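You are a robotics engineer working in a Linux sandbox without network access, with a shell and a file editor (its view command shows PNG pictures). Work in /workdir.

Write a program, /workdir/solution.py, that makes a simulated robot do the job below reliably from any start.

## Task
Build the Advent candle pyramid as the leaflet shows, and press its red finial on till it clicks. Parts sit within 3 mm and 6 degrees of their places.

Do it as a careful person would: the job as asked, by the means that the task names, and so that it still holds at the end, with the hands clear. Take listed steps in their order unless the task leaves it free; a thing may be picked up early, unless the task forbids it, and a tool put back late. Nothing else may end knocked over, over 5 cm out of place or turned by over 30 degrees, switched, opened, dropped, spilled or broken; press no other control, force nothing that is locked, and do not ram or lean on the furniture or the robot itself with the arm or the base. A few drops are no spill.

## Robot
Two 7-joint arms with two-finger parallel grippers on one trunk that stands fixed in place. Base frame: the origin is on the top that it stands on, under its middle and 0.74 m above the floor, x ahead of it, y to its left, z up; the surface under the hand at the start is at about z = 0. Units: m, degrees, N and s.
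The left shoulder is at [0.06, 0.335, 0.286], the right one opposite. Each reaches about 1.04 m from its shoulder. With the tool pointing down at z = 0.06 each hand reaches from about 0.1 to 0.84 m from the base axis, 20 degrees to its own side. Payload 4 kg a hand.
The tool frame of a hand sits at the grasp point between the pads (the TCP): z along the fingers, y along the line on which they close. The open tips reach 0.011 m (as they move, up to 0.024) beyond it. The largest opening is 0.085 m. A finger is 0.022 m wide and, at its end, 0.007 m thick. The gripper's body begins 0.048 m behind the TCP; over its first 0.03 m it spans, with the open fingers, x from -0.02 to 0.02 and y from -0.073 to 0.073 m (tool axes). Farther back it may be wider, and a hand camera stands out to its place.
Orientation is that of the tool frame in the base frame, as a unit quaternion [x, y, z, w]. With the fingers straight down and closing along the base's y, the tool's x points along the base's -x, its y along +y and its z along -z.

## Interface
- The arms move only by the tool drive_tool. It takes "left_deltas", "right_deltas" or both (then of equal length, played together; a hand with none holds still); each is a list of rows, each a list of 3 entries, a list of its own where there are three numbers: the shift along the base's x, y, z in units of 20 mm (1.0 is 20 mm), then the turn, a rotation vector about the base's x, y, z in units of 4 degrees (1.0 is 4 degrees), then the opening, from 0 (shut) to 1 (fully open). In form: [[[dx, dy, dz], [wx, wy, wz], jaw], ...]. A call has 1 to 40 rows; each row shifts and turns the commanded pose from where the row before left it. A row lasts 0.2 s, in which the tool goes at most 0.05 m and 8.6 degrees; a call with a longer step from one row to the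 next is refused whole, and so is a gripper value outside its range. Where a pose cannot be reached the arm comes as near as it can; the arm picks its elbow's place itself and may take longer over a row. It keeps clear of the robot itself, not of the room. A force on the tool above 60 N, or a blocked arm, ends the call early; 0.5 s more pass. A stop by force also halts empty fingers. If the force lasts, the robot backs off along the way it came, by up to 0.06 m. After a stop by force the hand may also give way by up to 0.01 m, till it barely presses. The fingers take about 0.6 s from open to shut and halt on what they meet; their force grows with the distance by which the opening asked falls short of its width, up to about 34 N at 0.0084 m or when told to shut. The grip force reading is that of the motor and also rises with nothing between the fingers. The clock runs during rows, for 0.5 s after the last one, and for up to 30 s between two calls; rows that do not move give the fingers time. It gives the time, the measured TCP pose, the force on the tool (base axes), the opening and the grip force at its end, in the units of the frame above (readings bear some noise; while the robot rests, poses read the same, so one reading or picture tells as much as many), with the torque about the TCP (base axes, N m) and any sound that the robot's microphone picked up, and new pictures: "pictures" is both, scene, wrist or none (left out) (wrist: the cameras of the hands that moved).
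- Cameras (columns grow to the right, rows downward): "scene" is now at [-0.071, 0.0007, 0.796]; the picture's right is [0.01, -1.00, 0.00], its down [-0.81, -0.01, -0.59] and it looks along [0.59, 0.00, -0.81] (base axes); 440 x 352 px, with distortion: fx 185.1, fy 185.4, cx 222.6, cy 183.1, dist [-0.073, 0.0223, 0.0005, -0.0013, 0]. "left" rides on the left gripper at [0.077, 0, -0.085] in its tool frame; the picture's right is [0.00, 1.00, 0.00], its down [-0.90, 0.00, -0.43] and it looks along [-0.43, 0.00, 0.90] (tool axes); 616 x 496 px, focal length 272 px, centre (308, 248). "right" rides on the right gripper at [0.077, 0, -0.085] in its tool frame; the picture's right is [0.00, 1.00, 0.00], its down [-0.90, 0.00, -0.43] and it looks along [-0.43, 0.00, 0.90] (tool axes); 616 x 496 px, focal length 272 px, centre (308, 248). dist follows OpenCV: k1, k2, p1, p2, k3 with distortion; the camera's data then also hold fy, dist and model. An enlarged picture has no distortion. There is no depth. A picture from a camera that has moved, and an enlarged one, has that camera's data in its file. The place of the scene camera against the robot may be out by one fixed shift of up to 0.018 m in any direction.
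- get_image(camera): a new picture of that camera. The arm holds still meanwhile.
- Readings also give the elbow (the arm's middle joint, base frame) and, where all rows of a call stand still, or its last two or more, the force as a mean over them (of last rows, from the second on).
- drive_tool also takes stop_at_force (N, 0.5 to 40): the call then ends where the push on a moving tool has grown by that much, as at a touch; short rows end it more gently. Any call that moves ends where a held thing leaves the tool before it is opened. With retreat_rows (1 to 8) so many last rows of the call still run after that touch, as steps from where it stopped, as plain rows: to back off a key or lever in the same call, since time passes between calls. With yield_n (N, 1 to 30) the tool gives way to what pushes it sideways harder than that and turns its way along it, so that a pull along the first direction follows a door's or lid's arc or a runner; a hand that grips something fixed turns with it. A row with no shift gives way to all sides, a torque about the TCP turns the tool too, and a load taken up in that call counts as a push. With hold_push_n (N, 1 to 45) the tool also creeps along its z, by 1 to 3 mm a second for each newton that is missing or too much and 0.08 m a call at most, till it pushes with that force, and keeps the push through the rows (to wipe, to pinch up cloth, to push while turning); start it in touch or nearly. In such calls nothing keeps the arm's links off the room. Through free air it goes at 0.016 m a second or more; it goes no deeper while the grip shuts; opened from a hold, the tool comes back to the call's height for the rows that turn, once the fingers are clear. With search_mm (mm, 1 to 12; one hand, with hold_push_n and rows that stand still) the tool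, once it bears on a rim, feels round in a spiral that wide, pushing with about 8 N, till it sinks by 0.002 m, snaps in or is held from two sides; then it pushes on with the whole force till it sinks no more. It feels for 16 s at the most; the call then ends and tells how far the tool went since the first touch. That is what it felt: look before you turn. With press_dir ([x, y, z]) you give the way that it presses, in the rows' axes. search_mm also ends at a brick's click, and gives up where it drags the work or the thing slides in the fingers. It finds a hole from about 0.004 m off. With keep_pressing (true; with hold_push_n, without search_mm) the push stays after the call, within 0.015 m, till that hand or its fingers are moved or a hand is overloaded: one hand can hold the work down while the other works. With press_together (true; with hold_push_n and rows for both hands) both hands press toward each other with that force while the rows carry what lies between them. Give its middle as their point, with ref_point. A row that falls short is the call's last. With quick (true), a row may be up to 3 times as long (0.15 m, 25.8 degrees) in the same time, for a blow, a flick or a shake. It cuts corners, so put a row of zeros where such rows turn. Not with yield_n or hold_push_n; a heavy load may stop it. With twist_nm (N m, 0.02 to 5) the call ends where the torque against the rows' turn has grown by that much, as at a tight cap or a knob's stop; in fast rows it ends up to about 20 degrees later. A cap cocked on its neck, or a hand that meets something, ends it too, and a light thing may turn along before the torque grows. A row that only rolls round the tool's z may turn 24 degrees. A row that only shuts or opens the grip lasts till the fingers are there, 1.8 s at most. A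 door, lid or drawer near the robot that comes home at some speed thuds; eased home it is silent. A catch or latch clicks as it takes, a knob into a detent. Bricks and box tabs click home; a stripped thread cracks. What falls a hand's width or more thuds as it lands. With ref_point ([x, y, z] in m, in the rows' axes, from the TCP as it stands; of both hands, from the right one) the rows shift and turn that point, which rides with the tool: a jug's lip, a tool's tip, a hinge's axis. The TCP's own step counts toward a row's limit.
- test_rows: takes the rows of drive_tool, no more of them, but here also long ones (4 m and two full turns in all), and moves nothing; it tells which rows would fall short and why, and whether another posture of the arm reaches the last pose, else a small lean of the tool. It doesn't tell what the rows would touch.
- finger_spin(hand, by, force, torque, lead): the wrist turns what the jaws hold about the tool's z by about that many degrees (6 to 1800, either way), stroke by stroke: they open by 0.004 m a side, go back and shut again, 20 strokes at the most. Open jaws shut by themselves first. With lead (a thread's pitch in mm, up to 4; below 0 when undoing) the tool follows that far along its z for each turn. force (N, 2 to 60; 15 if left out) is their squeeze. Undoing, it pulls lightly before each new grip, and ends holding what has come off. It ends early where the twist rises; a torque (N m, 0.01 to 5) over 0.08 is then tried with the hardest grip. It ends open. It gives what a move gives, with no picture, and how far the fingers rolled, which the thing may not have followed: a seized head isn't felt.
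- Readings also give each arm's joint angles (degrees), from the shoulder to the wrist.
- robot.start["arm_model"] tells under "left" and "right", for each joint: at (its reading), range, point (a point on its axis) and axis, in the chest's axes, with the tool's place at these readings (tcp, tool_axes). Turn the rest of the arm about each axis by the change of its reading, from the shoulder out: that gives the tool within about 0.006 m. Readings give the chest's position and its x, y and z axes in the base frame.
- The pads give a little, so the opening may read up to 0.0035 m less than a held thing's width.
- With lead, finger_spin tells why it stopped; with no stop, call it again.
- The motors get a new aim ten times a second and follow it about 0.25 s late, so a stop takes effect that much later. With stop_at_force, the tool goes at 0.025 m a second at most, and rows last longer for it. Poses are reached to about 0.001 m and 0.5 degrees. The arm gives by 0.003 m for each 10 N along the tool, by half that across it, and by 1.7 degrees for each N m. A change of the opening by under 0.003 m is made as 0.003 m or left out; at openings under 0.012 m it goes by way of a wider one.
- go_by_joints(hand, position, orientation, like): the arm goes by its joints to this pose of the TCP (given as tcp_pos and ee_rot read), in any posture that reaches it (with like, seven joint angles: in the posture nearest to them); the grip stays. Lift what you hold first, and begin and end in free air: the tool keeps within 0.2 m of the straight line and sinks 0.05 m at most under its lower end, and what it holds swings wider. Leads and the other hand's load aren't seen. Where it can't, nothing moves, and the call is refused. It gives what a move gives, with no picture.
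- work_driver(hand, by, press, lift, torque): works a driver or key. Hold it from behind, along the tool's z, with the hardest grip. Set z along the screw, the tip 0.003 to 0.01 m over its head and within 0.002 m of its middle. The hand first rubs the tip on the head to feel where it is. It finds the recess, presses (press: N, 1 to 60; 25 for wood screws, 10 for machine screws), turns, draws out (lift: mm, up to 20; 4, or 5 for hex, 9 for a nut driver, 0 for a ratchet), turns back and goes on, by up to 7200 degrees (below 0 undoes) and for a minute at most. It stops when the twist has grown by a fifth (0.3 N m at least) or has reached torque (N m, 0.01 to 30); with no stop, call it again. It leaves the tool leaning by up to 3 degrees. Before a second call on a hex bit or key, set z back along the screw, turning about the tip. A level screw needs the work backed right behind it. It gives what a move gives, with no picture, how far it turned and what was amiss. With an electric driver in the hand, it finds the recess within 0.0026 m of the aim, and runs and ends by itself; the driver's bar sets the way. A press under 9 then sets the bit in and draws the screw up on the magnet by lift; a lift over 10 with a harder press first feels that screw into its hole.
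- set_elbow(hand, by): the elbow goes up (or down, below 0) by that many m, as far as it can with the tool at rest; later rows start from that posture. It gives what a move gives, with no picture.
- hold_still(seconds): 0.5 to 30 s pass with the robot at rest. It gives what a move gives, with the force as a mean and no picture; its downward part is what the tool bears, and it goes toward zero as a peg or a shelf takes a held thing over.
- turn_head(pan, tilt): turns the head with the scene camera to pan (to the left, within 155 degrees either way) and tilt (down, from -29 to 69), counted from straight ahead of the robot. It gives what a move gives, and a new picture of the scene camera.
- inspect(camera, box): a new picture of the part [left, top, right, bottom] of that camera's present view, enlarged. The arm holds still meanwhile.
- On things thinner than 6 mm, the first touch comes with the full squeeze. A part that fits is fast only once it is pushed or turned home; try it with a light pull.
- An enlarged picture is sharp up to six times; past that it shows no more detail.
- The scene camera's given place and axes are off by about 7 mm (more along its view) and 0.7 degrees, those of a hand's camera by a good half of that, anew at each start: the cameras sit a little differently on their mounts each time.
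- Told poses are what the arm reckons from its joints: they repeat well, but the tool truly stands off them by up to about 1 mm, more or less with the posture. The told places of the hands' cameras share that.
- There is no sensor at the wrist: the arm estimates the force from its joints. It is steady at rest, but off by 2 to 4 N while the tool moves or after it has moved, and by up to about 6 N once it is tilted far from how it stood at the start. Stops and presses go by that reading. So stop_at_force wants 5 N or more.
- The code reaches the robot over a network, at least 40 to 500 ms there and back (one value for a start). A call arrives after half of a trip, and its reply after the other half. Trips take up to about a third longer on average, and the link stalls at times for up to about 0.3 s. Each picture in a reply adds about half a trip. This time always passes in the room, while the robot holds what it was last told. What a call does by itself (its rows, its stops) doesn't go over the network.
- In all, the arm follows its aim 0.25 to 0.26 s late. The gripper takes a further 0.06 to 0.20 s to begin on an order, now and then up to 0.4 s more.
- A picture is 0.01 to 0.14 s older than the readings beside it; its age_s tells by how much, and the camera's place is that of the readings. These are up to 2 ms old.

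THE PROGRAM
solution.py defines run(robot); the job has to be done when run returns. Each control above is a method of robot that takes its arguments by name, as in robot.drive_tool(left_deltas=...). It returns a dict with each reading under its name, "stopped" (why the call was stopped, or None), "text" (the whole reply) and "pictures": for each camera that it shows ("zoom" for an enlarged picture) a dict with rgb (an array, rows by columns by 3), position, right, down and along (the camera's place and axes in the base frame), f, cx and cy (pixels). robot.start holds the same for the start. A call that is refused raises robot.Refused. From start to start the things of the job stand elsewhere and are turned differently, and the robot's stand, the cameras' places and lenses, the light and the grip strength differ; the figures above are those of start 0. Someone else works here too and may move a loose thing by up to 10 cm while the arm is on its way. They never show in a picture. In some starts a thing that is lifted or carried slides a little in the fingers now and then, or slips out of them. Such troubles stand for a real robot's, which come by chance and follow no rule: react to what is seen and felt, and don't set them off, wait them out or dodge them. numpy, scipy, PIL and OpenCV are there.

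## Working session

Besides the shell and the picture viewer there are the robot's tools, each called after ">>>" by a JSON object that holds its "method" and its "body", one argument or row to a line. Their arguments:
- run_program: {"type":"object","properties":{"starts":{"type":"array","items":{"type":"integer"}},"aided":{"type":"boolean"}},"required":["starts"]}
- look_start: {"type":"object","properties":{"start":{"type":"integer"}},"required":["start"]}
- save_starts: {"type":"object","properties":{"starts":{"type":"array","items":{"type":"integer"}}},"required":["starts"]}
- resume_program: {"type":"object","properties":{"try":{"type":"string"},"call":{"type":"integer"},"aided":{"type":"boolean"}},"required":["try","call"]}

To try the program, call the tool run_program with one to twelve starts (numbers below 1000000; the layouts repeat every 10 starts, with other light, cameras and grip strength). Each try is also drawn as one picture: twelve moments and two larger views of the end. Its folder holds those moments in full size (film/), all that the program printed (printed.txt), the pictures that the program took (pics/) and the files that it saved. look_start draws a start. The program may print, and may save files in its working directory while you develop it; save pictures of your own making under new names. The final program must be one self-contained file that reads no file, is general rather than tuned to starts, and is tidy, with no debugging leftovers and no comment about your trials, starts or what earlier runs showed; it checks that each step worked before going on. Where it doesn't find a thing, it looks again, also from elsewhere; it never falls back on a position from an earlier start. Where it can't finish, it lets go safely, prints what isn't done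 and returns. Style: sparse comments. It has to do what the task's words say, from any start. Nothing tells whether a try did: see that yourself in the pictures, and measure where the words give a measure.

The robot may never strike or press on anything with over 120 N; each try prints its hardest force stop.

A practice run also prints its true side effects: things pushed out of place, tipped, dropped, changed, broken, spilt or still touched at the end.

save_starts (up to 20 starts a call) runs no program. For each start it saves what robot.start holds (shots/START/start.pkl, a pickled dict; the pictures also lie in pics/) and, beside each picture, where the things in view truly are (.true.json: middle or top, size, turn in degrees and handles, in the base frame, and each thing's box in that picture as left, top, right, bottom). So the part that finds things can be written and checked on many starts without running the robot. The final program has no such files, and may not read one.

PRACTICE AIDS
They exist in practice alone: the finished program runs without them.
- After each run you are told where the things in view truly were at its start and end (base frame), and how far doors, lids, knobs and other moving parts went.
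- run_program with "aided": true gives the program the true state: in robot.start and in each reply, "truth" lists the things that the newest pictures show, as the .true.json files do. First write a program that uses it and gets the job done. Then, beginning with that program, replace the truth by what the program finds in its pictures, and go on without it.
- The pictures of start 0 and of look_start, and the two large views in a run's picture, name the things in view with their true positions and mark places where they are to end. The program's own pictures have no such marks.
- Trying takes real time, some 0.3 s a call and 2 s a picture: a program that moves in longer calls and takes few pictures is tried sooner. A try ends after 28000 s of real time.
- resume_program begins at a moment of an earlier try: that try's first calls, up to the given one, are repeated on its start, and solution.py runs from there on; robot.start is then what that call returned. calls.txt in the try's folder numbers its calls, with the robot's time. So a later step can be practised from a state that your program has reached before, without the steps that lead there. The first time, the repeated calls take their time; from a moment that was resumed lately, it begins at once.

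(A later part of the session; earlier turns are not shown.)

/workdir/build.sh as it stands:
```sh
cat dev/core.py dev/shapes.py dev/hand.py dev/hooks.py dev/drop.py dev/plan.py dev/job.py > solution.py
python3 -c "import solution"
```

```bash
cd /workdir && sed -n 300,580p dev/job.py
```

```text
            grips = top_grips(part) + top_grips(part, kind.tip + 3)
        else:
            grips = [g for tip in (kind.tip, kind.tip + 8) for g in top_grips(part, tip, (0, -20, 20, -40, 40))]
        for grip in grips:
            for grip.play in (13.0, 6.0):
                boxes = hand_boxes(grip.width + grip.play)
                if lean_of(grip.T) < 50 and self.headroom(corners(boxes, grip.T)) > 0.5 and all(
                        clearance(boxes, backed(grip.T, back), cloud) > 1 for back in (0, 25, 50)):
                    clear.append(grip)
                    break
        print(' clear grips', len(clear), 'of', len(grips))
        return clear

    def pick_up(self, part, grips):
        hand = self.hand_for(part.middle)
        grip = self.choose(hand, grips, part)
        hand.jaw = (grip.width + grip.play) / 85
        self.travel(hand, backed(grip.T, 50))
        part.state = "lost"
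        self.grasp(hand, part, grip)
        part.state = "fallen"
        hand.go(raised(hand.aim, 30), step=7)
        return hand

    def hand_over(self, giver):
        """Passes a part that is held by its side to the other hand, which takes it by its top."""
        part, taker, s = giver.part, self.other(giver), giver.side
        kind, along = part.kind, giver.grip[:3, 2]
        lean = np.degrees(np.arccos(-along[2])) / 2
        offer = tool((470, 20 * s, 150), s * (270 if along[0] < 0 else 90), (-s * lean, 0))
        take = tool((470, -20 * s, 150), -s * 180, (s * lean, 0))
        rise = max(clear_height(hand.boxes(), T, self.cloud()) for hand, T in ((giver, offer), (taker, take))) - 130
        self.travel(giver, raised(offer, rise))
        part.T = giver.T @ giver.grip

        def top_grip():
            return min(top_grips(part), key=lambda grip: np.linalg.norm(rotvec(grip.T[:3, :3] @ take[:3, :3].T)))

        self.active, taker.jaw = taker, 1.0
        away = backed(top_grip().T, kind.height - kind.tip + 50)
        if self.examine(taker, part, [away @ upright(0, 0, 0, a) for a in (-50, 50, 0)]) < 0.1:
            raise Trouble(f"the {kind.name} is not to be seen in the {giver.name} hand")
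        giver.grip = inv(giver.T) @ part.T
        self.grasp(taker, part, top_grip())
        self.release(giver, 80)
        return self.use(taker)

    # ------------------------------------------------------------ handling parts

    def goal(self, seat):
        T = seat.on.part.T if seat.on else self.base
        return upright(*T[:3, 3], yaw_of(T)) @ seat.offset

    def hover(self, part, T):
        return backed(T, max(part.kind.height - part.kind.tip + 15, 45))

    def grasp(self, hand, part, grip):
        T = grip.T @ frame((0, -hand.middle, 0))
        near, hand.jaw = backed(T, 12), (grip.width + grip.play) / 85
        hand.go(backed(T, (T[:3, 3] - hand.p) @ T[:3, 2]), near, step=20)
        hand.settle(np.zeros(3), near[:3, 3])
        hand.feel(12 * T[:3, 2], 4)
        if dist(hand.p, T[:3, 3]) > 3:
            raise Trouble(f"the fingers met something beside the {part.kind.name}")
        hand.open_to(0)
        print(' closed yaw %.0f lean %.0f gap %.1f' % (hand.yaw(T), lean_of(T), hand.gap), hand.force, 'off', hand.p - T[:3, 3])
        if abs(hand.gap - grip.width) > 4:
            raise Trouble(f"the fingers did not close on the {part.kind.name}")
        hand.take(part, grip.z)

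    def release(self, hand, back):
        hand.part = None
        hand.open_to(hand.gap + 12)
        hand.go(backed(hand.aim, back), step=12)

    def pick(self, part, goal):
        hand, kind = self.hand_for(part.middle), part.kind
        grip = self.choose(hand, top_grips(part), part)
        hand.jaw, hover = (grip.width + grip.play) / 85, self.hover(part, grip.T)
        near = [p for p in self.parts if p.state == "stocked" and dist(p.T[:2, 3], part.T[:2, 3]) < 200]
        self.travel(hand, over(hand, hover, near))
        view = self.measure(hand, part)
        if hand.p[2] > hover[2, 3] + 10:
            hand.go(hover, step=25)
            view = self.measure(hand, part)
        grips = top_grips(part)
        if kind is SINGER and (face := facing(view, part.T)) is not None:
            part.T = face
            grips = [g for g in grips if hand.can_turn_to(goal @ inv(face) @ g.T)]
        self.grasp(hand, part, self.choose(hand, grips, part))
        hand.go(raised(hand.aim, 20), step=7)
        return hand

    def fetch(self, seat):
        """Returns a hand that holds a part for this seat."""
        kind, goal = seat.kind, self.goal(seat)
        for hand in self.hands:
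            if hand.part:
                return self.use(hand)
        if all(p.state == "seated" for p in self.parts if p.kind is kind):
            self.parts.append(Part(kind, goal, state="lost"))
        for part in sorted((p for p in self.parts if p.kind is kind and p.state != "seated"),
                           key=lambda p: (p.state == "stocked", dist(p.T[:2, 3], goal[:2, 3]))):
            if part.state == "stocked":
                return self.pick(part, goal)
            self.seek(part, seat)
            if grips := self.clear_grips(part):
                return self.pick_up(part, grips)
        raise NoGrip(f"the fingers cannot get at the fallen {kind.name}")

    def place(self, hand, seat):
        part, kind, goal = hand.part, seat.kind, self.goal(seat)

        def seated(step):
            return [Grip(T @ inv(hand.grip), kind.tip, kind.width) for T in spun(goal, np.arange(0, 360, step))]

        pose = self.choose(hand, [g for g in seated(kind.period or 15) if hand.can_turn_to(g.T)] or seated(15), part).T
        spin = inv(goal) @ pose @ hand.grip
        above = raised(pose, max(50, kind.gates[0] + 20))
        aside = above @ frame((-kind.aside[0], kind.aside[1] * hand.side, 0))
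        self.travel(hand, over(hand, aside, [p for p in self.parts if p.state == "seated"]))
        goal = self.find_mark(hand, seat, goal, seat.mark)
        if hand.p[2] > aside[2, 3] + 10 and not any(kind.aside):
            hand.go(aside, step=25)
            goal = self.find_mark(hand, seat, goal, seat.mark)
        centres = [goal[:3, 3]] * len(kind.gates)
        if kind is CROSS:
            collar = raised(np.eye(4), kind.gates[1])
            centres[:2] = [(inv(collar) @ self.find_mark(hand, seat, collar @ goal, SPINDLE))[:3, 3]] * 2
        if any(kind.aside):
            hand.go(raised(above, hand.p[2] - above[2, 3]), step=25)
        self.check_grip(hand)
        hand.go(raised(goal @ spin @ inv(hand.grip), kind.gates[0] + 10), step=15)
        self.insert(hand, centres)
        part.T, part.state, seat.part = goal @ spin, "seated", part
        self.release(hand, max(kind.height - kind.tip + 15, 45))

    def insert(self, hand, centres):
        """Lowers the held part onto its seat. Where it catches, it is lifted and tried a little to the side."""
        kind, foot = hand.part.kind, hand.grip[:3, 3]
        ends = [gate + 3 for gate in kind.gates[1:]] + [-1.5]
        for k, (centre, gate, end) in enumerate(zip(centres, kind.gates, ends)):
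            for aside in [(0, 0, 0)] + circle(1.2, 6, 0) + circle(2.4, 0 if k else 10, 0):
                spot = centre + aside + [0, 0, gate + 3]
                if k == 0:
                    hand.settle(foot, spot)
                elif dist(apply(hand.T, foot)[:2], spot[:2]) > 0.7:
                    hand.bring(foot, spot, touching=True)
                start, before = hand.aim, apply(hand.T, foot) - centre
                stopped = hand.feel((0, 0, end - before[2]))
                height = apply(hand.T, foot)[2] - centre[2]
                print(' insert gate', gate, before, '->', apply(hand.T, foot) - centre, hand.force, bool(stopped))
                if height < max(end, 0) + (5 if kind is FINIAL else 2.5):
                    break
                keep(hand.look(), kind.name + '_stuck')
                hand.go(start, step=4, touching=k > 0)
            else:
                raise Trouble(f"the {kind.name} did not go in")

    def check_seat(self, seat):
        """Checks that a part stands in its seat, and turns it the way that the leaflet shows."""
        hand, part, kind, goal = self.active, seat.part, seat.kind, self.goal(seat)
        centre = self.base[:3, 3]
        for allowed in np.arange(2.5, 6, 0.4):
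            hover = self.hover(part, tool(part.at(kind.tip + reach(kind.width)), hand.yaw(hand.aim)))
            if dist(hand.p, hover[:3, 3]) > 10:
                self.travel(hand, hover)
            try:
                view = self.measure(hand, part, 5)
            except Trouble:
                part.state, seat.part = "lost", None
                raise
            orbit = 0.0
            if kind is SINGER:
                face = facing(view, part.T)
                if face is None:
                    self.travel(hand, tool(hover[:3, 3], hand.side * ((hand.side * hand.yaw(hover) + 90) % 290 + 10)))
                    continue
                # The turntable gives way when a singer is set in. It is led back by that singer.
                part.T, orbit = face, wrap(bearing(goal[:3, 3] - centre) - bearing(part.T[:3, 3] - centre))
            spin = wrap(yaw_of(goal) - yaw_of(part.T) - orbit, kind.period) if kind.period else 0.0
            print(' check', kind.name, 'off', part.T[:3, 3] - goal[:3, 3], 'error %.1f orbit %.1f' % (spin, orbit))
            if max(abs(spin), abs(orbit)) < allowed:
                return
            twist = about(centre, turn(z=orbit)) @ about(part.T[:3, 3], turn(z=np.clip(spin, -120, 120)))
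            grip = self.choose(hand, [g for g in top_grips(part) if hand.can_turn_to(twist @ g.T)
                                      and abs(hand.yaw(twist @ g.T) - hand.yaw(g.T)) < 150], part)
            self.travel(hand, self.hover(part, grip.T))
            self.grasp(hand, part, grip)
            part.T = twist @ part.T
            hand.go(frame((*(part.T @ inv(hand.grip))[:2, 3], hand.aim[2, 3]), (twist @ hand.aim)[:3, :3]), touching=True)
            self.release(hand, 45)
        raise Trouble(f"the {kind.name} does not face the right way")

    def press(self, hand, part):
        finger, top = np.array([0, 3.5, reach(0)]), part.at(part.kind.height)
        hand.open_to(0)
        hand.settle(finger, top + [0, 0, 7])
        start, rest = hand.aim, hand.force[2]
        for depth in np.arange(1.5, 40, 1.5):
            stopped = hand.go(raised(start, -depth), touching=True)
            print(' press', apply(hand.T, finger) - top, hand.force)
            if stopped or hand.clicked or hand.force[2] - rest > 50 or apply(hand.T, finger)[2] < top[2] - 8:
                break
        hand.go(raised(start, 20), step=6)
        hand.open_to(30)
        if not hand.clicked:
            raise Trouble("the finial did not click")

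    def fill(self, seat):
        print(seat.kind.name, 'call', _n[0])
        if not seat.part:
            hand = self.fetch(seat)
            self.place(self.hand_over(hand) if hand.grip[2, 2] > -0.5 else hand, seat)
        self.check_seat(seat)
        if seat.kind is FINIAL and not any(hand.clicked for hand in self.hands):
            self.press(self.active, seat.part)
            self.check_seat(seat)

    # ------------------------------------------------------------ the whole

    def look_again(self):
        """After a trouble, backs off and sees how things now stand."""
        hand = self.active
        if hand.part and hand.part is not self.other(hand).part and hand.part.state != "seated":
            hand.go(raised(hand.aim, 40), step=10)
        else:
            self.release(hand, 60)
        if self.parts and not any(p.state == "lost" for p in self.parts):
            free = self.other(hand) if hand.part else hand
            self.find_base(self.use(free))
            if not self.other(free).part:
                self.take_stock()

    def persist(self, step, *args):
        for attempt in range(8):
            try:
                if attempt:
                    self.look_again()
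                return step(*args)
            except self.troubles as trouble:
                print("Trouble:", trouble)
        raise Trouble("too many troubles in one step")

    def build(self):
        for hand in self.hands:
            self.persist(self.calibrate, hand)
        self.persist(self.take_stock)
        for seat in self.seats:
            self.persist(self.fill, seat)

    def stand_clear(self, hand):
        """Sets down what the hand still holds, and takes it away."""
        if hand.part:
            home = hand.part.home if hand.part.home is not None else upright(340, 100 * hand.side, 0)
            low = frame(home[:3, 3] - (hand.aim @ hand.grip)[:3, 3]) @ hand.aim
            self.travel(self.use(hand), raised(low, 40))
            hand.feel((0, 0, -45))
            self.release(hand, 60)
        self.park(hand)


def run(robot):
    job = Job(spy(robot))
    attach(job)
    try:
        job.build()
        print("Done: the pyramid stands and its finial has clicked.")
    except Trouble as trouble:
        missing = [seat.kind.name for seat in job.seats if not seat.part]
        print(f"Not done ({trouble}). Not in place: {', '.join(missing) or 'the finial, which has not clicked'}.")
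    for hand in (job.active, job.other(job.active)):
        try:
            job.stand_clear(hand)
        except job.troubles as trouble:
            print("Trouble:", trouble)
```

View /workdir/start0/pics/000_scene.png

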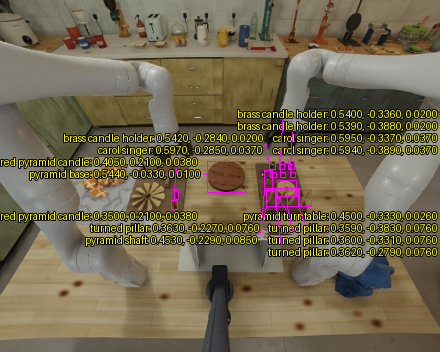

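```bash
cd /workdir && cp dev/plan.py dev/plan_drops4.py && cat > dev/plan.py <<'E'
SALT = 0
PLAN = lambda seed, rng: (set(), 20)
WHERE = lambda rng: rng.uniform(0, 1) ** 1.7
E
sed -i 's/for attempt in range(8):/for attempt in range(5):/' dev/job.py && sh build.sh && cat dev/story.py dev/show.py dev/tools.py && nproc && free -g | head -2
```

```text
import sys, glob, re
# one compact line per recovery attempt
for d in sorted(glob.glob('/workdir/runs/%03d_start%s'%(int(sys.argv[1]), sys.argv[2] if len(sys.argv)>2 else '*'))):
    print('==',d.split('/')[-1]); cur=[]; on=False; last=None; rep=0; n=0
    def flush():
        global cur,last,rep,n
        if cur:
            key=cur[-1][:30]
            rep=rep+1 if key==last and 'DROP' not in cur[0] else 0
            if rep<2: print(' '.join(cur)[:330])
            elif rep==2: print('  ...')
            last=key
        cur=[]
    for l in open(d+'/log.txt'):
        l=re.sub(r'\s+',' ',l.strip()); l=re.sub(r'(\d\d)\.\d*',r'\1',l).replace('[ ','[')
        if l.startswith('DROP'): flush(); cur=[l]; on=True; last=None; continue
        if l.startswith('GAVE'): flush(); print(l); on=False; continue
        if l.startswith('Trouble'):
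            on=True
            if cur and cur[0].startswith('DROP') and len(cur)==1: continue
            cur.append('!'+l[9:70]); flush(); continue
        if not on: continue
        if re.match(r'\w+ call',l): cur.append('  @'+l.split()[-1])
        elif l.startswith('examine'):
            m=re.search(r'(\[.*?\]) tilt (\S+).*low (\S+) \[(.*)\]',l); v=[float(x) for x in m[4].split()]; s=max(a*b for a,b in zip(v[::2],v[1::2]))
            cur.append('X%.2f'%s if s<0.2 else 'ex%s t%s low%s %.2f'%(m[1],m[2],m[3],s))
        elif l.startswith('clear grips'): cur.append('grips%s'%l.split()[2])
        elif l.startswith('closed'): cur.append('closed(%s,%s)'%(l.split()[4],l.split()[6]))
        elif l.startswith('insert'): cur.append('i')
        elif l.startswith('SLID'): cur.append('SLID')
        elif l.startswith('test') and 'short' in l: cur.append('t-')
        elif l.startswith('check'): cur.append('OK'); flush(); on=False
        elif l.startswith('[') and 'left the tool' not in l and 'as was asked' not in l: cur.append(l[:90])
    flush()
import sys, glob, os; sys.path.insert(0,'/workdir/dev')
from tools import *
g=loadmod('dev/core.py','dev/shapes.py','dev/hand.py')
globals().update(g)
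K={k.name:k for k in KINDS}
MARK=dict(holder=hole(4.3),turntable=hole(3.5),singer=hole(3.5),candle=CUP,pillar=hole(4.3),shaft=HUB,cross=POSTS,fan=SPINDLE,finial=CAP)
def picture(f,k=1):
    v=load(g,f); n=os.path.basename(f)[:-4].split('_')
    items=[]
    if 'pose' in v.extra and n[1] in K: items=[((g[v.extra['mark'][0]] if v.extra.get('mark') else MARK[n[1]]) if n[2]=='seat' else K[n[1]].shape,v.extra['pose'])]
    v.rgb=255*(v.rgb/255)**.8
    return draw(g,v,items,k=k,label='_'.join(n))
if __name__=='__main__':
    run=glob.glob('/workdir/runs/%03d_*'%int(sys.argv[1].split(':')[0])+(sys.argv[1].split(':')[1] if ':' in sys.argv[1] else ''))[0]
    fs=[f for p in sys.argv[2:] for f in sorted(glob.glob(f'{run}/*{p}*.pkl'))]
    cols=2 if len(fs)<=4 else 3 if len(fs)<=9 else 4
    k=min(1,1300/cols/616)
    ims=[picture(f,k) for f in fs]
    cv2.imwrite('/workdir/v/sv.png',vcat([cat(ims[i:i+cols]) for i in range(0,len(ims),cols)]))
import pickle, sys, cv2, numpy as np
np.set_printoptions(precision=2, suppress=True, linewidth=200)
def loadmod(*files):
    g = {}
    exec(''.join(open('/workdir/' + f).read() for f in files), g)
    return g
def load(g, f):
    d = pickle.load(open(f if f.endswith('.pkl') else f + '.pkl', 'rb'))
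    T = d['T']
    if 'png' in d: d['rgb'] = cv2.imdecode(d.pop('png'), 1)
    v = g['View'](dict(right=T[:3, 0], down=T[:3, 1], along=T[:3, 2], position=T[:3, 3] / 1000, f=d['f'], cx=d['centre'][0] + .5, cy=d['centre'][1] + .5, rgb=d['rgb']), np.zeros(3), np.eye(4))
    v.T = T; v.told = d.get('told')
    v.extra = d
    return v
def rectify(v, axis, z0, z1, w, k, t=None):
    a = np.array([axis[0], axis[1], 0.])
    n = a - v.eye; n[2] = 0; n /= np.linalg.norm(n)
    if t is None: t = np.array([n[1], -n[0], 0])
    s = np.arange(-w * k, w * k) / k; z = np.arange(z1 * k, z0 * k, -1) / k
    X = a + s[None, :, None] * t + z[:, None, None] * np.array([0, 0, 1.])
    im = cv2.remap(v.rgb, v.project(X).astype('f4'), None, cv2.INTER_CUBIC)[..., ::-1]
    im = np.clip(255 * (np.maximum(im, 0) / 255.) ** 0.75, 0, 255).astype('u1').copy()
    for zi in range(z0, z1):
        if zi % (5 if k > 5 else 10) == 0:
            y = int((z1 - zi) * k); cv2.line(im, (0, y), (20 if zi % 10 == 0 else 10, y), (255, 255, 0), 1)
            if zi % 10 == 0: cv2.putText(im, str(zi), (22, y + 4), 0, 0.4, (255, 255, 0), 1)
    for si in range(-w, w + 1):
        if si % (5 if k > 5 else 10) == 0:
            x = int((si + w) * k); cv2.line(im, (x, 0), (x, 24 if si == 0 else 10), (255, 255, 0), 1); cv2.line(im, (x, im.shape[0] - (24 if si == 0 else 10)), (x, im.shape[0]), (255, 255, 0), 1)
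    return im
def cat(ims):
    H = max(i.shape[0] for i in ims)
    return np.hstack([np.pad(i, ((0, H - i.shape[0]), (0, 4), (0, 0))) for i in ims])
def vcat(ims):
    W = max(i.shape[1] for i in ims)
    return np.vstack([np.pad(i, ((0, 4), (0, W - i.shape[1]), (0, 0))) for i in ims])
def draw(g, v, items, k=1, hidden=None, label=None):
    im = cv2.resize(v.rgb.astype('u1')[..., ::-1], None, fx=k, fy=k, interpolation=cv2.INTER_CUBIC).copy()
    for shape, T in items:
        _, uv, _ = g['outline'](v, shape, T, hidden=hidden)
        for p in (uv + .5) * k - .5:
            cv2.circle(im, tuple(np.round(np.clip(p, -1e4, 1e4) * 16).astype(int).tolist()), 12, (0, 255, 0), -1, cv2.LINE_AA, 4)
    if label: cv2.putText(im, label, (4, 16), 0, 0.5, (255, 255, 0), 1)
    return im
2
               total        used        free      shared  buff/cache   available
Mem:               3           0           3           0           0           3
```

>>> {"method": "run_program", "body": {
  "starts": [100,101,102,103,104,105,106,107,108,109,111,112]
}}

```text
start 100: the program ran to its end; ended at 888 s after 558 calls; force stops 0; side effects: none; picture: runs/024_start100/film.png
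truly, at the start (base frame, m): pyramid base middle [0.544, -0.033, 0.01], turned 76.0 degrees; pyramid turntable middle [0.45, -0.333, 0.026], turned 89.0 degrees; carol singer middle [0.594, -0.389, 0.037], turned 89.0 degrees; carol singer middle [0.595, -0.337, 0.037], turned 89.0 degrees; carol singer middle [0.597, -0.285, 0.037], turned 89.0 degrees; turned pillar middle [0.359, -0.383, 0.076], turned 89.0 degrees; brass candle holder middle [0.539, -0.387, 0.02], turned 89.0 degrees; turned pillar middle [0.36, -0.331, 0.076], turned 89.0 degrees; brass candle holder middle [0.54, -0.335, 0.02], turned 89.0 degrees; turned pillar middle [0.362, -0.279, 0.076], turned 89.0 degrees; brass candle holder middle [0.542, -0.283, 0.02], turned 89.0 degrees; turned pillar middle [0.363, -0.227, 0.076], turned 89.0 degrees; brass candle holder middle [0.543, -0.231, 0.02], turned 89.0 degrees; pyramid shaft middle [0.453, -0.229, 0.085], turned 89.0 degrees; red pyramid candle middle [0.35, 0.21, 0.038], turned 90.0 degrees; red pyramid candle middle [0.405, 0.21, 0.038], turned 90.0 degrees
truly, at the end (base frame, m): pyramid base middle [0.544, -0.033, 0.01], turned 76.0 degrees; pyramid turntable middle [0.544, -0.033, 0.03], turned 75.0 degrees; carol singer middle [0.522, -0.055, 0.052], turned -44.0 degrees; carol singer middle [0.535, -0.002, 0.052], turned -164.0 degrees; turned pillar middle [0.528, -0.099, 0.08], turned 90.0 degrees; brass candle holder middle [0.475, -0.074, 0.024], turned 89.0 degrees; turned pillar middle [0.478, -0.016, 0.08], turned 45.0 degrees; brass candle holder middle [0.503, 0.036, 0.024], turned 89.0 degrees; turned pillar middle [0.56, 0.033, 0.08], turned 45.0 degrees; red pyramid candle middle [0.585, -0.101, 0.058], turned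 91.0 degrees; red pyramid candle middle [0.475, -0.074, 0.058], turned 91.0 degrees; red pyramid candle middle [0.503, 0.036, 0.058], turned 91.0 degrees; red pyramid candle middle [0.613, 0.009, 0.058], turned 91.0 degrees; pyramid cross piece middle [0.544, -0.033, 0.145], turned 166.0 degrees; fan wheel middle [0.544, -0.032, 0.177], turned 76.0 degrees; red finial middle [0.544, -0.033, 0.205], turned 94.0 degrees
Done: the pyramid stands and its finial has clicked.

start 101: the program ran to its end; ended at 903 s after 560 calls; force stops 0; side effects: none; picture: runs/024_start101/film.png
truly, at the start (base frame, m): pyramid base middle [0.556, -0.053, 0.01], turned 96.0 degrees; pyramid turntable middle [0.445, -0.336, 0.026], turned 90.0 degrees; carol singer middle [0.59, -0.388, 0.037], turned 90.0 degrees; carol singer middle [0.59, -0.336, 0.037], turned 90.0 degrees; carol singer middle [0.59, -0.284, 0.037], turned 90.0 degrees; turned pillar middle [0.355, -0.388, 0.076], turned 90.0 degrees; brass candle holder middle [0.535, -0.388, 0.02], turned 90.0 degrees; turned pillar middle [0.355, -0.336, 0.076], turned 90.0 degrees; brass candle holder middle [0.535, -0.336, 0.02], turned 90.0 degrees; turned pillar middle [0.355, -0.284, 0.076], turned 90.0 degrees; brass candle holder middle [0.535, -0.284, 0.02], turned 90.0 degrees; turned pillar middle [0.355, -0.232, 0.076], turned 90.0 degrees; brass candle holder middle [0.535, -0.232, 0.02], turned 90.0 degrees; pyramid shaft middle [0.445, -0.232, 0.085], turned 90.0 degrees; red pyramid candle middle [0.353, 0.199, 0.038], turned 93.0 degrees; red pyramid candle middle [0.408, 0.202, 0.038], turned 93.0 degrees
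truly, at the end (base frame, m): pyramid base middle [0.557, -0.053, 0.01], turned 96.0 degrees; pyramid turntable middle [0.557, -0.052, 0.03], turned 97.0 degrees; carol singer middle [0.545, -0.082, 0.052], turned -24.0 degrees; carol singer middle [0.538, -0.027, 0.052], turned -143.0 degrees; carol singer middle [0.588, -0.048, 0.052], turned 96.0 degrees; turned pillar middle [0.564, -0.12, 0.08], turned 96.0 degrees; brass candle holder middle [0.506, -0.115, 0.024], turned 96.0 degrees; turned pillar middle [0.489, -0.06, 0.08], turned 51.0 degrees; brass candle holder middle [0.619, -0.103, 0.024], turned 97.0 degrees; turned pillar middle [0.624, -0.045, 0.08], turned 141.0 degrees; brass candle holder middle [0.495, -0.003, 0.024], turned 97.0 degrees; turned pillar middle [0.55, 0.015, 0.08], turned 51.0 degrees; brass candle holder middle [0.607, 0.01, 0.024], turned 141.0 degrees; pyramid shaft middle [0.557, -0.052, 0.12], turned 95.0 degrees; red pyramid candle middle [0.619, -0.103, 0.058], turned 99.0 degrees; red pyramid candle middle [0.506, -0.115, 0.058], turned 99.0 degrees
Done: the pyramid stands and its finial has clicked.

start 102: the program ran to its end; ended at 731 s after 524 calls; force stops 0; side effects: none; picture: runs/024_start102/film.png
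truly, at the start (base frame, m): pyramid base middle [0.55, -0.014, 0.01], turned 83.0 degrees; pyramid turntable middle [0.464, -0.332, 0.026], turned 91.0 degrees; carol singer middle [0.609, -0.382, 0.037], turned 91.0 degrees; carol singer middle [0.609, -0.33, 0.037], turned 91.0 degrees; carol singer middle [0.608, -0.278, 0.037], turned 91.0 degrees; turned pillar middle [0.374, -0.385, 0.076], turned 91.0 degrees; brass candle holder middle [0.554, -0.383, 0.02], turned 91.0 degrees; turned pillar middle [0.374, -0.333, 0.076], turned 91.0 degrees; brass candle holder middle [0.554, -0.331, 0.02], turned 91.0 degrees; turned pillar middle [0.373, -0.281, 0.076], turned 91.0 degrees; brass candle holder middle [0.553, -0.279, 0.02], turned 91.0 degrees; turned pillar middle [0.372, -0.229, 0.076], turned 91.0 degrees; brass candle holder middle [0.552, -0.227, 0.02], turned 91.0 degrees; pyramid shaft middle [0.462, -0.228, 0.085], turned 91.0 degrees; red pyramid candle middle [0.35, 0.21, 0.038], turned 90.0 degrees; red pyramid candle middle [0.405, 0.21, 0.038], turned 90.0 degrees
truly, at the end (base frame, m): pyramid base middle [0.55, -0.015, 0.01], turned 83.0 degrees; pyramid turntable middle [0.55, -0.014, 0.03], turned 83.0 degrees; carol singer middle [0.531, -0.04, 0.052], turned -37.0 degrees; carol singer middle [0.537, 0.015, 0.052], turned -157.0 degrees; turned pillar middle [0.542, -0.082, 0.08], turned 84.0 degrees; brass candle holder middle [0.487, -0.064, 0.024], turned 84.0 degrees; turned pillar middle [0.482, -0.006, 0.08], turned 129.0 degrees; brass candle holder middle [0.5, 0.048, 0.024], turned 39.0 degrees; turned pillar middle [0.558, 0.053, 0.08], turned 129.0 degrees; red pyramid candle middle [0.6, -0.078, 0.058], turned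 83.0 degrees; red pyramid candle middle [0.487, -0.065, 0.058], turned 83.0 degrees; red pyramid candle middle [0.5, 0.048, 0.058], turned 83.0 degrees; red pyramid candle middle [0.613, 0.035, 0.058], turned 83.0 degrees; pyramid cross piece middle [0.55, -0.015, 0.145], turned 83.0 degrees; fan wheel middle [0.551, -0.015, 0.177], turned 83.0 degrees; red finial middle [0.55, -0.014, 0.205], turned 71.0 degrees
Done: the pyramid stands and its finial has clicked.

start 103: the program ran to its end; ended at 807 s after 519 calls; force stops 0; side effects: none; picture: runs/024_start103/film.png
truly, at the start (base frame, m): pyramid base middle [0.519, -0.049, 0.01], turned 93.0 degrees; pyramid turntable middle [0.461, -0.346, 0.026], turned 86.0 degrees; carol singer middle [0.603, -0.407, 0.037], turned 86.0 degrees; carol singer middle [0.606, -0.355, 0.037], turned 86.0 degrees; carol singer middle [0.609, -0.303, 0.037], turned 86.0 degrees; turned pillar middle [0.368, -0.392, 0.076], turned 86.0 degrees; brass candle holder middle [0.548, -0.403, 0.02], turned 86.0 degrees; turned pillar middle [0.371, -0.34, 0.076], turned 86.0 degrees; brass candle holder middle [0.551, -0.352, 0.02], turned 86.0 degrees; turned pillar middle [0.375, -0.288, 0.076], turned 86.0 degrees; brass candle holder middle [0.554, -0.3, 0.02], turned 86.0 degrees; turned pillar middle [0.378, -0.237, 0.076], turned 86.0 degrees; brass candle holder middle [0.558, -0.248, 0.02], turned 86.0 degrees; pyramid shaft middle [0.468, -0.242, 0.085], turned 86.0 degrees; red pyramid candle middle [0.35, 0.2, 0.038], turned 91.0 degrees; red pyramid candle middle [0.405, 0.201, 0.038], turned 91.0 degrees
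truly, at the end (base frame, m): pyramid base middle [0.519, -0.049, 0.01], turned 93.0 degrees; pyramid turntable middle [0.519, -0.049, 0.03], turned 92.0 degrees; carol singer middle [0.504, -0.078, 0.052], turned -27.0 degrees; carol singer middle [0.502, -0.023, 0.052], turned -148.0 degrees; turned pillar middle [0.523, -0.117, 0.08], turned 89.0 degrees; brass candle holder middle [0.466, -0.11, 0.024], turned 89.0 degrees; turned pillar middle [0.451, -0.053, 0.08], turned 45.0 degrees; brass candle holder middle [0.459, 0.004, 0.024], turned 135.0 degrees; turned pillar middle [0.515, 0.018, 0.08], turned 45.0 degrees; red pyramid candle middle [0.579, -0.103, 0.058], turned 95.0 degrees; red pyramid candle middle [0.466, -0.11, 0.058], turned 95.0 degrees; red pyramid candle middle [0.46, 0.004, 0.058], turned 95.0 degrees; red pyramid candle middle [0.571, 0.01, 0.058], turned 95.0 degrees; pyramid cross piece middle [0.519, -0.049, 0.145], turned 94.0 degrees; fan wheel middle [0.519, -0.05, 0.177], turned 93.0 degrees; red finial middle [0.519, -0.049, 0.205], turned 98.0 degrees
Done: the pyramid stands and its finial has clicked.

start 104: the program ran to its end; ended at 1457 s after 806 calls; force stops 0; side effects: none; picture: runs/024_start104/film.png
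truly, at the start (base frame, m): pyramid base middle [0.506, -0.035, 0.01], turned 75.0 degrees; pyramid turntable middle [0.457, -0.336, 0.026], turned 92.0 degrees; carol singer middle [0.604, -0.383, 0.037], turned 92.0 degrees; carol singer middle [0.602, -0.331, 0.037], turned 92.0 degrees; carol singer middle [0.6, -0.279, 0.037], turned 92.0 degrees; turned pillar middle [0.369, -0.391, 0.076], turned 92.0 degrees; brass candle holder middle [0.549, -0.385, 0.02], turned 92.0 degrees; turned pillar middle [0.367, -0.339, 0.076], turned 92.0 degrees; brass candle holder middle [0.547, -0.333, 0.02], turned 92.0 degrees; turned pillar middle [0.365, -0.287, 0.076], turned 92.0 degrees; brass candle holder middle [0.545, -0.281, 0.02], turned 92.0 degrees; turned pillar middle [0.364, -0.235, 0.076], turned 92.0 degrees; brass candle holder middle [0.544, -0.229, 0.02], turned 92.0 degrees; pyramid shaft middle [0.454, -0.232, 0.085], turned 92.0 degrees; red pyramid candle middle [0.351, 0.197, 0.038], turned 93.0 degrees; red pyramid candle middle [0.406, 0.2, 0.038], turned 93.0 degrees
truly, at the end (base frame, m): pyramid base middle [0.506, -0.035, 0.01], turned 75.0 degrees; pyramid turntable middle [0.506, -0.034, 0.03], turned 75.0 degrees; carol singer middle [0.484, -0.057, 0.052], turned -44.0 degrees; carol singer middle [0.498, -0.004, 0.052], turned -165.0 degrees; carol singer middle [0.537, -0.043, 0.052], turned 75.0 degrees; turned pillar middle [0.489, -0.101, 0.08], turned 93.0 degrees; brass candle holder middle [0.437, -0.075, 0.024], turned 92.0 degrees; turned pillar middle [0.44, -0.018, 0.08], turned 136.0 degrees; turned pillar middle [0.571, -0.052, 0.08], turned 138.0 degrees; brass candle holder middle [0.466, 0.034, 0.024], turned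 47.0 degrees; turned pillar middle [0.523, 0.031, 0.08], turned 137.0 degrees; brass candle holder middle [0.575, 0.006, 0.024], turned 137.0 degrees; pyramid shaft middle [0.506, -0.035, 0.12], turned 94.0 degrees; red pyramid candle middle [0.546, -0.103, 0.058], turned 94.0 degrees; red pyramid candle middle [0.437, -0.075, 0.058], turned 94.0 degrees; red pyramid candle middle [0.466, 0.035, 0.058], turned 94.0 degrees
Done: the pyramid stands and its finial has clicked.

start 105: the program ran to its end; ended at 776 s after 539 calls; force stops 0; side effects: none; picture: runs/024_start105/film.png
truly, at the start (base frame, m): pyramid base middle [0.525, -0.052, 0.01], turned 71.0 degrees; pyramid turntable middle [0.443, -0.336, 0.026], turned 89.0 degrees; carol singer middle [0.588, -0.39, 0.037], turned 89.0 degrees; carol singer middle [0.588, -0.338, 0.037], turned 89.0 degrees; carol singer middle [0.589, -0.286, 0.037], turned 89.0 degrees; turned pillar middle [0.353, -0.387, 0.076], turned 89.0 degrees; brass candle holder middle [0.533, -0.389, 0.02], turned 89.0 degrees; turned pillar middle [0.353, -0.335, 0.076], turned 89.0 degrees; brass candle holder middle [0.533, -0.337, 0.02], turned 89.0 degrees; turned pillar middle [0.354, -0.283, 0.076], turned 89.0 degrees; brass candle holder middle [0.534, -0.285, 0.02], turned 89.0 degrees; turned pillar middle [0.355, -0.231, 0.076], turned 89.0 degrees; brass candle holder middle [0.535, -0.233, 0.02], turned 89.0 degrees; pyramid shaft middle [0.445, -0.232, 0.085], turned 89.0 degrees; red pyramid candle middle [0.355, 0.198, 0.038], turned 95.0 degrees; red pyramid candle middle [0.41, 0.202, 0.038], turned 95.0 degrees
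truly, at the end (base frame, m): pyramid base middle [0.525, -0.052, 0.01], turned 71.0 degrees; pyramid turntable middle [0.525, -0.052, 0.03], turned 71.0 degrees; carol singer middle [0.502, -0.073, 0.052], turned -48.0 degrees; carol singer middle [0.519, -0.02, 0.052], turned -168.0 degrees; turned pillar middle [0.503, -0.116, 0.08], turned 86.0 degrees; brass candle holder middle [0.453, -0.087, 0.024], turned 86.0 degrees; turned pillar middle [0.461, -0.03, 0.08], turned 41.0 degrees; brass candle holder middle [0.49, 0.02, 0.024], turned 130.0 degrees; turned pillar middle [0.547, 0.013, 0.08], turned 41.0 degrees; red pyramid candle middle [0.56, -0.123, 0.058], turned 91.0 degrees; red pyramid candle middle [0.452, -0.087, 0.058], turned 91.0 degrees; red pyramid candle middle [0.489, 0.02, 0.058], turned 91.0 degrees; red pyramid candle middle [0.598, -0.016, 0.058], turned 91.0 degrees; pyramid cross piece middle [0.525, -0.052, 0.145], turned 161.0 degrees; fan wheel middle [0.525, -0.052, 0.177], turned 71.0 degrees; red finial middle [0.525, -0.051, 0.205], turned 63.0 degrees
Done: the pyramid stands and its finial has clicked.

start 106: the program ran to its end; ended at 784 s after 540 calls; force stops 0; side effects: none; picture: runs/024_start106/film.png
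truly, at the start (base frame, m): pyramid base middle [0.534, -0.034, 0.01], turned 79.0 degrees; pyramid turntable middle [0.474, -0.33, 0.026], turned 89.0 degrees; carol singer middle [0.619, -0.383, 0.037], turned 89.0 degrees; carol singer middle [0.619, -0.331, 0.037], turned 89.0 degrees; carol singer middle [0.62, -0.279, 0.037], turned 89.0 degrees; turned pillar middle [0.384, -0.381, 0.076], turned 89.0 degrees; brass candle holder middle [0.564, -0.383, 0.02], turned 89.0 degrees; turned pillar middle [0.384, -0.329, 0.076], turned 89.0 degrees; brass candle holder middle [0.564, -0.331, 0.02], turned 89.0 degrees; turned pillar middle [0.385, -0.277, 0.076], turned 89.0 degrees; brass candle holder middle [0.565, -0.279, 0.02], turned 89.0 degrees; turned pillar middle [0.385, -0.225, 0.076], turned 89.0 degrees; brass candle holder middle [0.565, -0.227, 0.02], turned 89.0 degrees; pyramid shaft middle [0.475, -0.226, 0.085], turned 89.0 degrees; red pyramid candle middle [0.35, 0.21, 0.038], turned 90.0 degrees; red pyramid candle middle [0.405, 0.21, 0.038], turned 90.0 degrees
truly, at the end (base frame, m): pyramid base middle [0.534, -0.034, 0.01], turned 79.0 degrees; pyramid turntable middle [0.534, -0.034, 0.03], turned 79.0 degrees; carol singer middle [0.513, -0.058, 0.052], turned -41.0 degrees; carol singer middle [0.524, -0.004, 0.052], turned -159.0 degrees; turned pillar middle [0.521, -0.101, 0.08], turned 94.0 degrees; turned pillar middle [0.468, -0.021, 0.08], turned 49.0 degrees; brass candle holder middle [0.49, 0.032, 0.024], turned 94.0 degrees; turned pillar middle [0.547, 0.033, 0.08], turned 49.0 degrees; red pyramid candle middle [0.58, -0.101, 0.058], turned 94.0 degrees; red pyramid candle middle [0.468, -0.08, 0.058], turned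 94.0 degrees; red pyramid candle middle [0.49, 0.032, 0.058], turned 79.0 degrees; red pyramid candle middle [0.601, 0.01, 0.058], turned 94.0 degrees; pyramid cross piece middle [0.535, -0.034, 0.145], turned 79.0 degrees; fan wheel middle [0.534, -0.034, 0.177], turned 79.0 degrees; red finial middle [0.534, -0.034, 0.205], turned 67.0 degrees; fan board middle [0.47, 0.31, 0.018], turned 90.0 degrees
Done: the pyramid stands and its finial has clicked.

start 107: the program ran to its end; ended at 881 s after 554 calls; force stops 0; side effects: none; picture: runs/024_start107/film.png
truly, at the start (base frame, m): pyramid base middle [0.496, -0.018, 0.01], turned 99.0 degrees; pyramid turntable middle [0.454, -0.345, 0.026], turned 88.0 degrees; carol singer middle [0.597, -0.401, 0.037], turned 88.0 degrees; carol singer middle [0.599, -0.349, 0.037], turned 88.0 degrees; carol singer middle [0.601, -0.297, 0.037], turned 88.0 degrees; turned pillar middle [0.362, -0.394, 0.076], turned 88.0 degrees; brass candle holder middle [0.542, -0.4, 0.02], turned 88.0 degrees; turned pillar middle [0.364, -0.342, 0.076], turned 88.0 degrees; brass candle holder middle [0.544, -0.348, 0.02], turned 88.0 degrees; turned pillar middle [0.366, -0.29, 0.076], turned 88.0 degrees; brass candle holder middle [0.546, -0.296, 0.02], turned 88.0 degrees; turned pillar middle [0.367, -0.238, 0.076], turned 88.0 degrees; brass candle holder middle [0.547, -0.244, 0.02], turned 88.0 degrees; pyramid shaft middle [0.457, -0.241, 0.085], turned 88.0 degrees; red pyramid candle middle [0.35, 0.21, 0.038], turned 90.0 degrees; red pyramid candle middle [0.405, 0.21, 0.038], turned 90.0 degrees
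truly, at the end (base frame, m): pyramid base middle [0.496, -0.018, 0.01], turned 99.0 degrees; pyramid turntable middle [0.497, -0.017, 0.03], turned 100.0 degrees; carol singer middle [0.486, -0.047, 0.052], turned -19.0 degrees; carol singer middle [0.476, 0.007, 0.052], turned -141.0 degrees; carol singer middle [0.528, -0.012, 0.052], turned 101.0 degrees; turned pillar middle [0.507, -0.085, 0.08], turned 83.0 degrees; brass candle holder middle [0.45, -0.083, 0.024], turned 83.0 degrees; turned pillar middle [0.43, -0.029, 0.08], turned 128.0 degrees; brass candle holder middle [0.561, -0.064, 0.024], turned 129.0 degrees; turned pillar middle [0.564, -0.007, 0.08], turned 38.0 degrees; brass candle holder middle [0.432, 0.029, 0.024], turned 82.0 degrees; turned pillar middle [0.486, 0.049, 0.08], turned 38.0 degrees; pyramid shaft middle [0.497, -0.018, 0.12], turned 82.0 degrees; red pyramid candle middle [0.561, -0.064, 0.058], turned 84.0 degrees; red pyramid candle middle [0.45, -0.083, 0.058], turned 85.0 degrees; red pyramid candle middle [0.432, 0.028, 0.058], turned 84.0 degrees
Done: the pyramid stands and its finial has clicked.

start 108: the program ran to its end; ended at 973 s after 548 calls; force stops 0; side effects: none; picture: runs/024_start108/film.png
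truly, at the start (base frame, m): pyramid base middle [0.496, -0.029, 0.01], turned 65.0 degrees; pyramid turntable middle [0.453, -0.343, 0.026], turned 83.0 degrees; carol singer middle [0.591, -0.412, 0.037], turned 83.0 degrees; carol singer middle [0.597, -0.36, 0.037], turned 83.0 degrees; carol singer middle [0.603, -0.308, 0.037], turned 83.0 degrees; turned pillar middle [0.358, -0.384, 0.076], turned 83.0 degrees; brass candle holder middle [0.537, -0.405, 0.02], turned 83.0 degrees; turned pillar middle [0.364, -0.333, 0.076], turned 83.0 degrees; brass candle holder middle [0.543, -0.354, 0.02], turned 83.0 degrees; turned pillar middle [0.37, -0.281, 0.076], turned 83.0 degrees; brass candle holder middle [0.549, -0.302, 0.02], turned 83.0 degrees; turned pillar middle [0.376, -0.229, 0.076], turned 83.0 degrees; brass candle holder middle [0.555, -0.25, 0.02], turned 83.0 degrees; pyramid shaft middle [0.465, -0.24, 0.085], turned 83.0 degrees; red pyramid candle middle [0.35, 0.21, 0.038], turned 90.0 degrees; red pyramid candle middle [0.405, 0.21, 0.038], turned 90.0 degrees
truly, at the end (base frame, m): pyramid base middle [0.496, -0.029, 0.01], turned 65.0 degrees; pyramid turntable middle [0.496, -0.029, 0.03], turned 65.0 degrees; carol singer middle [0.47, -0.047, 0.052], turned -55.0 degrees; turned pillar middle [0.467, -0.09, 0.08], turned 87.0 degrees; brass candle holder middle [0.421, -0.056, 0.024], turned 83.0 degrees; turned pillar middle [0.434, 0.0, 0.08], turned 48.0 degrees; turned pillar middle [0.526, 0.033, 0.08], turned 43.0 degrees; red pyramid candle middle [0.523, -0.105, 0.058], turned 83.0 degrees; red pyramid candle middle [0.421, -0.056, 0.058], turned 94.0 degrees; red pyramid candle middle [0.469, 0.047, 0.058], turned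 79.0 degrees; red pyramid candle middle [0.571, -0.002, 0.058], turned 85.0 degrees; pyramid cross piece middle [0.496, -0.029, 0.145], turned 65.0 degrees; fan wheel middle [0.497, -0.028, 0.177], turned 64.0 degrees; red finial middle [0.496, -0.029, 0.205], turned 82.0 degrees; figure board middle [0.481, -0.32, 0.008], turned 83.0 degrees; fan board middle [0.47, 0.31, 0.018], turned 90.0 degrees
Done: the pyramid stands and its finial has clicked.

start 109: the program ran to its end; ended at 968 s after 610 calls; force stops 0; side effects: none; picture: runs/024_start109/film.png
truly, at the start (base frame, m): pyramid base middle [0.507, -0.025, 0.01], turned 81.0 degrees; pyramid turntable middle [0.445, -0.336, 0.026], turned 90.0 degrees; carol singer middle [0.59, -0.388, 0.037], turned 90.0 degrees; carol singer middle [0.59, -0.336, 0.037], turned 90.0 degrees; carol singer middle [0.59, -0.284, 0.037], turned 90.0 degrees; turned pillar middle [0.355, -0.388, 0.076], turned 90.0 degrees; brass candle holder middle [0.535, -0.388, 0.02], turned 90.0 degrees; turned pillar middle [0.355, -0.336, 0.076], turned 90.0 degrees; brass candle holder middle [0.535, -0.336, 0.02], turned 90.0 degrees; turned pillar middle [0.355, -0.284, 0.076], turned 90.0 degrees; brass candle holder middle [0.535, -0.284, 0.02], turned 90.0 degrees; turned pillar middle [0.355, -0.232, 0.076], turned 90.0 degrees; brass candle holder middle [0.535, -0.232, 0.02], turned 90.0 degrees; pyramid shaft middle [0.445, -0.232, 0.085], turned 90.0 degrees; red pyramid candle middle [0.35, 0.213, 0.038], turned 93.0 degrees; red pyramid candle middle [0.405, 0.215, 0.038], turned 93.0 degrees
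truly, at the end (base frame, m): pyramid base middle [0.507, -0.025, 0.01], turned 81.0 degrees; pyramid turntable middle [0.508, -0.025, 0.03], turned 82.0 degrees; carol singer middle [0.488, -0.05, 0.052], turned -34.0 degrees; carol singer middle [0.495, 0.005, 0.052], turned -157.0 degrees; turned pillar middle [0.497, -0.092, 0.08], turned 95.0 degrees; brass candle holder middle [0.442, -0.072, 0.024], turned 95.0 degrees; turned pillar middle [0.44, -0.014, 0.08], turned 140.0 degrees; brass candle holder middle [0.461, 0.039, 0.024], turned 140.0 degrees; turned pillar middle [0.518, 0.042, 0.08], turned 51.0 degrees; red pyramid candle middle [0.554, -0.091, 0.058], turned 99.0 degrees; red pyramid candle middle [0.442, -0.073, 0.058], turned 99.0 degrees; red pyramid candle middle [0.461, 0.039, 0.058], turned 99.0 degrees; red pyramid candle middle [0.572, 0.021, 0.058], turned 99.0 degrees; pyramid cross piece middle [0.507, -0.026, 0.145], turned 171.0 degrees; fan wheel middle [0.508, -0.025, 0.177], turned 81.0 degrees; red finial middle [0.508, -0.025, 0.205], turned 86.0 degrees
Done: the pyramid stands and its finial has clicked.

start 111: the program ran to its end; ended at 751 s after 562 calls; force stops 0; side effects: none; picture: runs/024_start111/film.png
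truly, at the start (base frame, m): pyramid base middle [0.556, -0.053, 0.01], turned 96.0 degrees; pyramid turntable middle [0.445, -0.336, 0.026], turned 90.0 degrees; carol singer middle [0.59, -0.388, 0.037], turned 90.0 degrees; carol singer middle [0.59, -0.336, 0.037], turned 90.0 degrees; carol singer middle [0.59, -0.284, 0.037], turned 90.0 degrees; turned pillar middle [0.355, -0.388, 0.076], turned 90.0 degrees; brass candle holder middle [0.535, -0.388, 0.02], turned 90.0 degrees; turned pillar middle [0.355, -0.336, 0.076], turned 90.0 degrees; brass candle holder middle [0.535, -0.336, 0.02], turned 90.0 degrees; turned pillar middle [0.355, -0.284, 0.076], turned 90.0 degrees; brass candle holder middle [0.535, -0.284, 0.02], turned 90.0 degrees; turned pillar middle [0.355, -0.232, 0.076], turned 90.0 degrees; brass candle holder middle [0.535, -0.232, 0.02], turned 90.0 degrees; pyramid shaft middle [0.445, -0.232, 0.085], turned 90.0 degrees; red pyramid candle middle [0.353, 0.199, 0.038], turned 93.0 degrees; red pyramid candle middle [0.408, 0.202, 0.038], turned 93.0 degrees
truly, at the end (base frame, m): pyramid base middle [0.556, -0.053, 0.01], turned 96.0 degrees; pyramid turntable middle [0.557, -0.053, 0.03], turned 96.0 degrees; carol singer middle [0.543, -0.082, 0.052], turned -24.0 degrees; carol singer middle [0.538, -0.027, 0.052], turned -144.0 degrees; turned pillar middle [0.564, -0.12, 0.08], turned 116.0 degrees; brass candle holder middle [0.506, -0.115, 0.024], turned 96.0 degrees; turned pillar middle [0.489, -0.06, 0.08], turned 51.0 degrees; brass candle holder middle [0.494, -0.003, 0.024], turned 96.0 degrees; turned pillar middle [0.549, 0.015, 0.08], turned 51.0 degrees; red pyramid candle middle [0.619, -0.103, 0.058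], turned 99.0 degrees; red pyramid candle middle [0.506, -0.114, 0.058], turned 99.0 degrees; red pyramid candle middle [0.493, -0.002, 0.058], turned 99.0 degrees; red pyramid candle middle [0.606, 0.01, 0.058], turned 99.0 degrees; pyramid cross piece middle [0.557, -0.053, 0.145], turned 96.0 degrees; fan wheel middle [0.557, -0.053, 0.177], turned 60.0 degrees; red finial middle [0.557, -0.053, 0.205], turned 96.0 degrees
Done: the pyramid stands and its finial has clicked.

start 112: the program ran to its end; ended at 912 s after 556 calls; force stops 0; side effects: none; picture: runs/024_start112/film.png
truly, at the start (base frame, m): pyramid base middle [0.55, -0.014, 0.01], turned 83.0 degrees; pyramid turntable middle [0.464, -0.332, 0.026], turned 91.0 degrees; carol singer middle [0.609, -0.382, 0.037], turned 91.0 degrees; carol singer middle [0.609, -0.33, 0.037], turned 91.0 degrees; carol singer middle [0.608, -0.278, 0.037], turned 91.0 degrees; turned pillar middle [0.374, -0.385, 0.076], turned 91.0 degrees; brass candle holder middle [0.554, -0.383, 0.02], turned 91.0 degrees; turned pillar middle [0.374, -0.333, 0.076], turned 91.0 degrees; brass candle holder middle [0.554, -0.331, 0.02], turned 91.0 degrees; turned pillar middle [0.373, -0.281, 0.076], turned 91.0 degrees; brass candle holder middle [0.553, -0.279, 0.02], turned 91.0 degrees; turned pillar middle [0.372, -0.229, 0.076], turned 91.0 degrees; brass candle holder middle [0.552, -0.227, 0.02], turned 91.0 degrees; pyramid shaft middle [0.462, -0.228, 0.085], turned 91.0 degrees; red pyramid candle middle [0.35, 0.21, 0.038], turned 90.0 degrees; red pyramid candle middle [0.405, 0.21, 0.038], turned 90.0 degrees
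truly, at the end (base frame, m): pyramid base middle [0.55, -0.015, 0.01], turned 83.0 degrees; pyramid turntable middle [0.55, -0.014, 0.03], turned 82.0 degrees; carol singer middle [0.531, -0.039, 0.052], turned -37.0 degrees; carol singer middle [0.538, 0.016, 0.052], turned -161.0 degrees; turned pillar middle [0.541, -0.082, 0.08], turned 84.0 degrees; brass candle holder middle [0.486, -0.064, 0.024], turned 84.0 degrees; turned pillar middle [0.482, -0.006, 0.08], turned 129.0 degrees; brass candle holder middle [0.501, 0.049, 0.024], turned 94.0 degrees; turned pillar middle [0.559, 0.053, 0.08], turned 129.0 degrees; red pyramid candle middle [0.599, -0.078, 0.058], turned 83.0 degrees; red pyramid candle middle [0.486, -0.064, 0.058], turned 83.0 degrees; red pyramid candle middle [0.501, 0.049, 0.058], turned 83.0 degrees; red pyramid candle middle [0.613, 0.034, 0.058], turned 83.0 degrees; pyramid cross piece middle [0.55, -0.014, 0.145], turned 83.0 degrees; fan wheel middle [0.55, -0.014, 0.177], turned 83.0 degrees; red finial middle [0.55, -0.014, 0.205], turned 116.0 degrees
Done: the pyramid stands and its finial has clicked.
```

```bash
cd /workdir
cp dev/job.py dev/job_v2b.py; grep -c Trouble runs/024_*/log.txt; python3 dev/story.py 24 | cut -c1-260; ls runs/024_start104 | grep -v pkl; cat runs/024_start104/printed.txt | head
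```

```text
runs/024_start100/log.txt:0
runs/024_start101/log.txt:0
runs/024_start102/log.txt:0
runs/024_start103/log.txt:0
runs/024_start104/log.txt:4
runs/024_start105/log.txt:0
runs/024_start106/log.txt:0
runs/024_start107/log.txt:0
runs/024_start108/log.txt:0
runs/024_start109/log.txt:1
runs/024_start111/log.txt:0
runs/024_start112/log.txt:0
== 024_start100
== 024_start101
== 024_start102
== 024_start103
== 024_start104
!the cross did not go in
  @523 i i i i i i i i !the cross did not go in
  ...
  @688 i i i !the cross slipped out of the fingers
  @711 ex[504 -35 156] t0.1 low161 0.42 grips8 closed(0,44) i i i OK
== 024_start105
== 024_start106
== 024_start107
== 024_start108
== 024_start109
!the singer slipped out of the fingers
  @208 ex[541 -227 25] t92 low15 0.34 grips6 closed(0,20) ex[469 2.32 168] t46 low144 0.48 closed(47,18) i OK
== 024_start111
== 024_start112
calls.pk
calls.txt
film
film.png
log.txt
pics
printed.txt
solution.py
Done: the pyramid stands and its finial has clicked.
```

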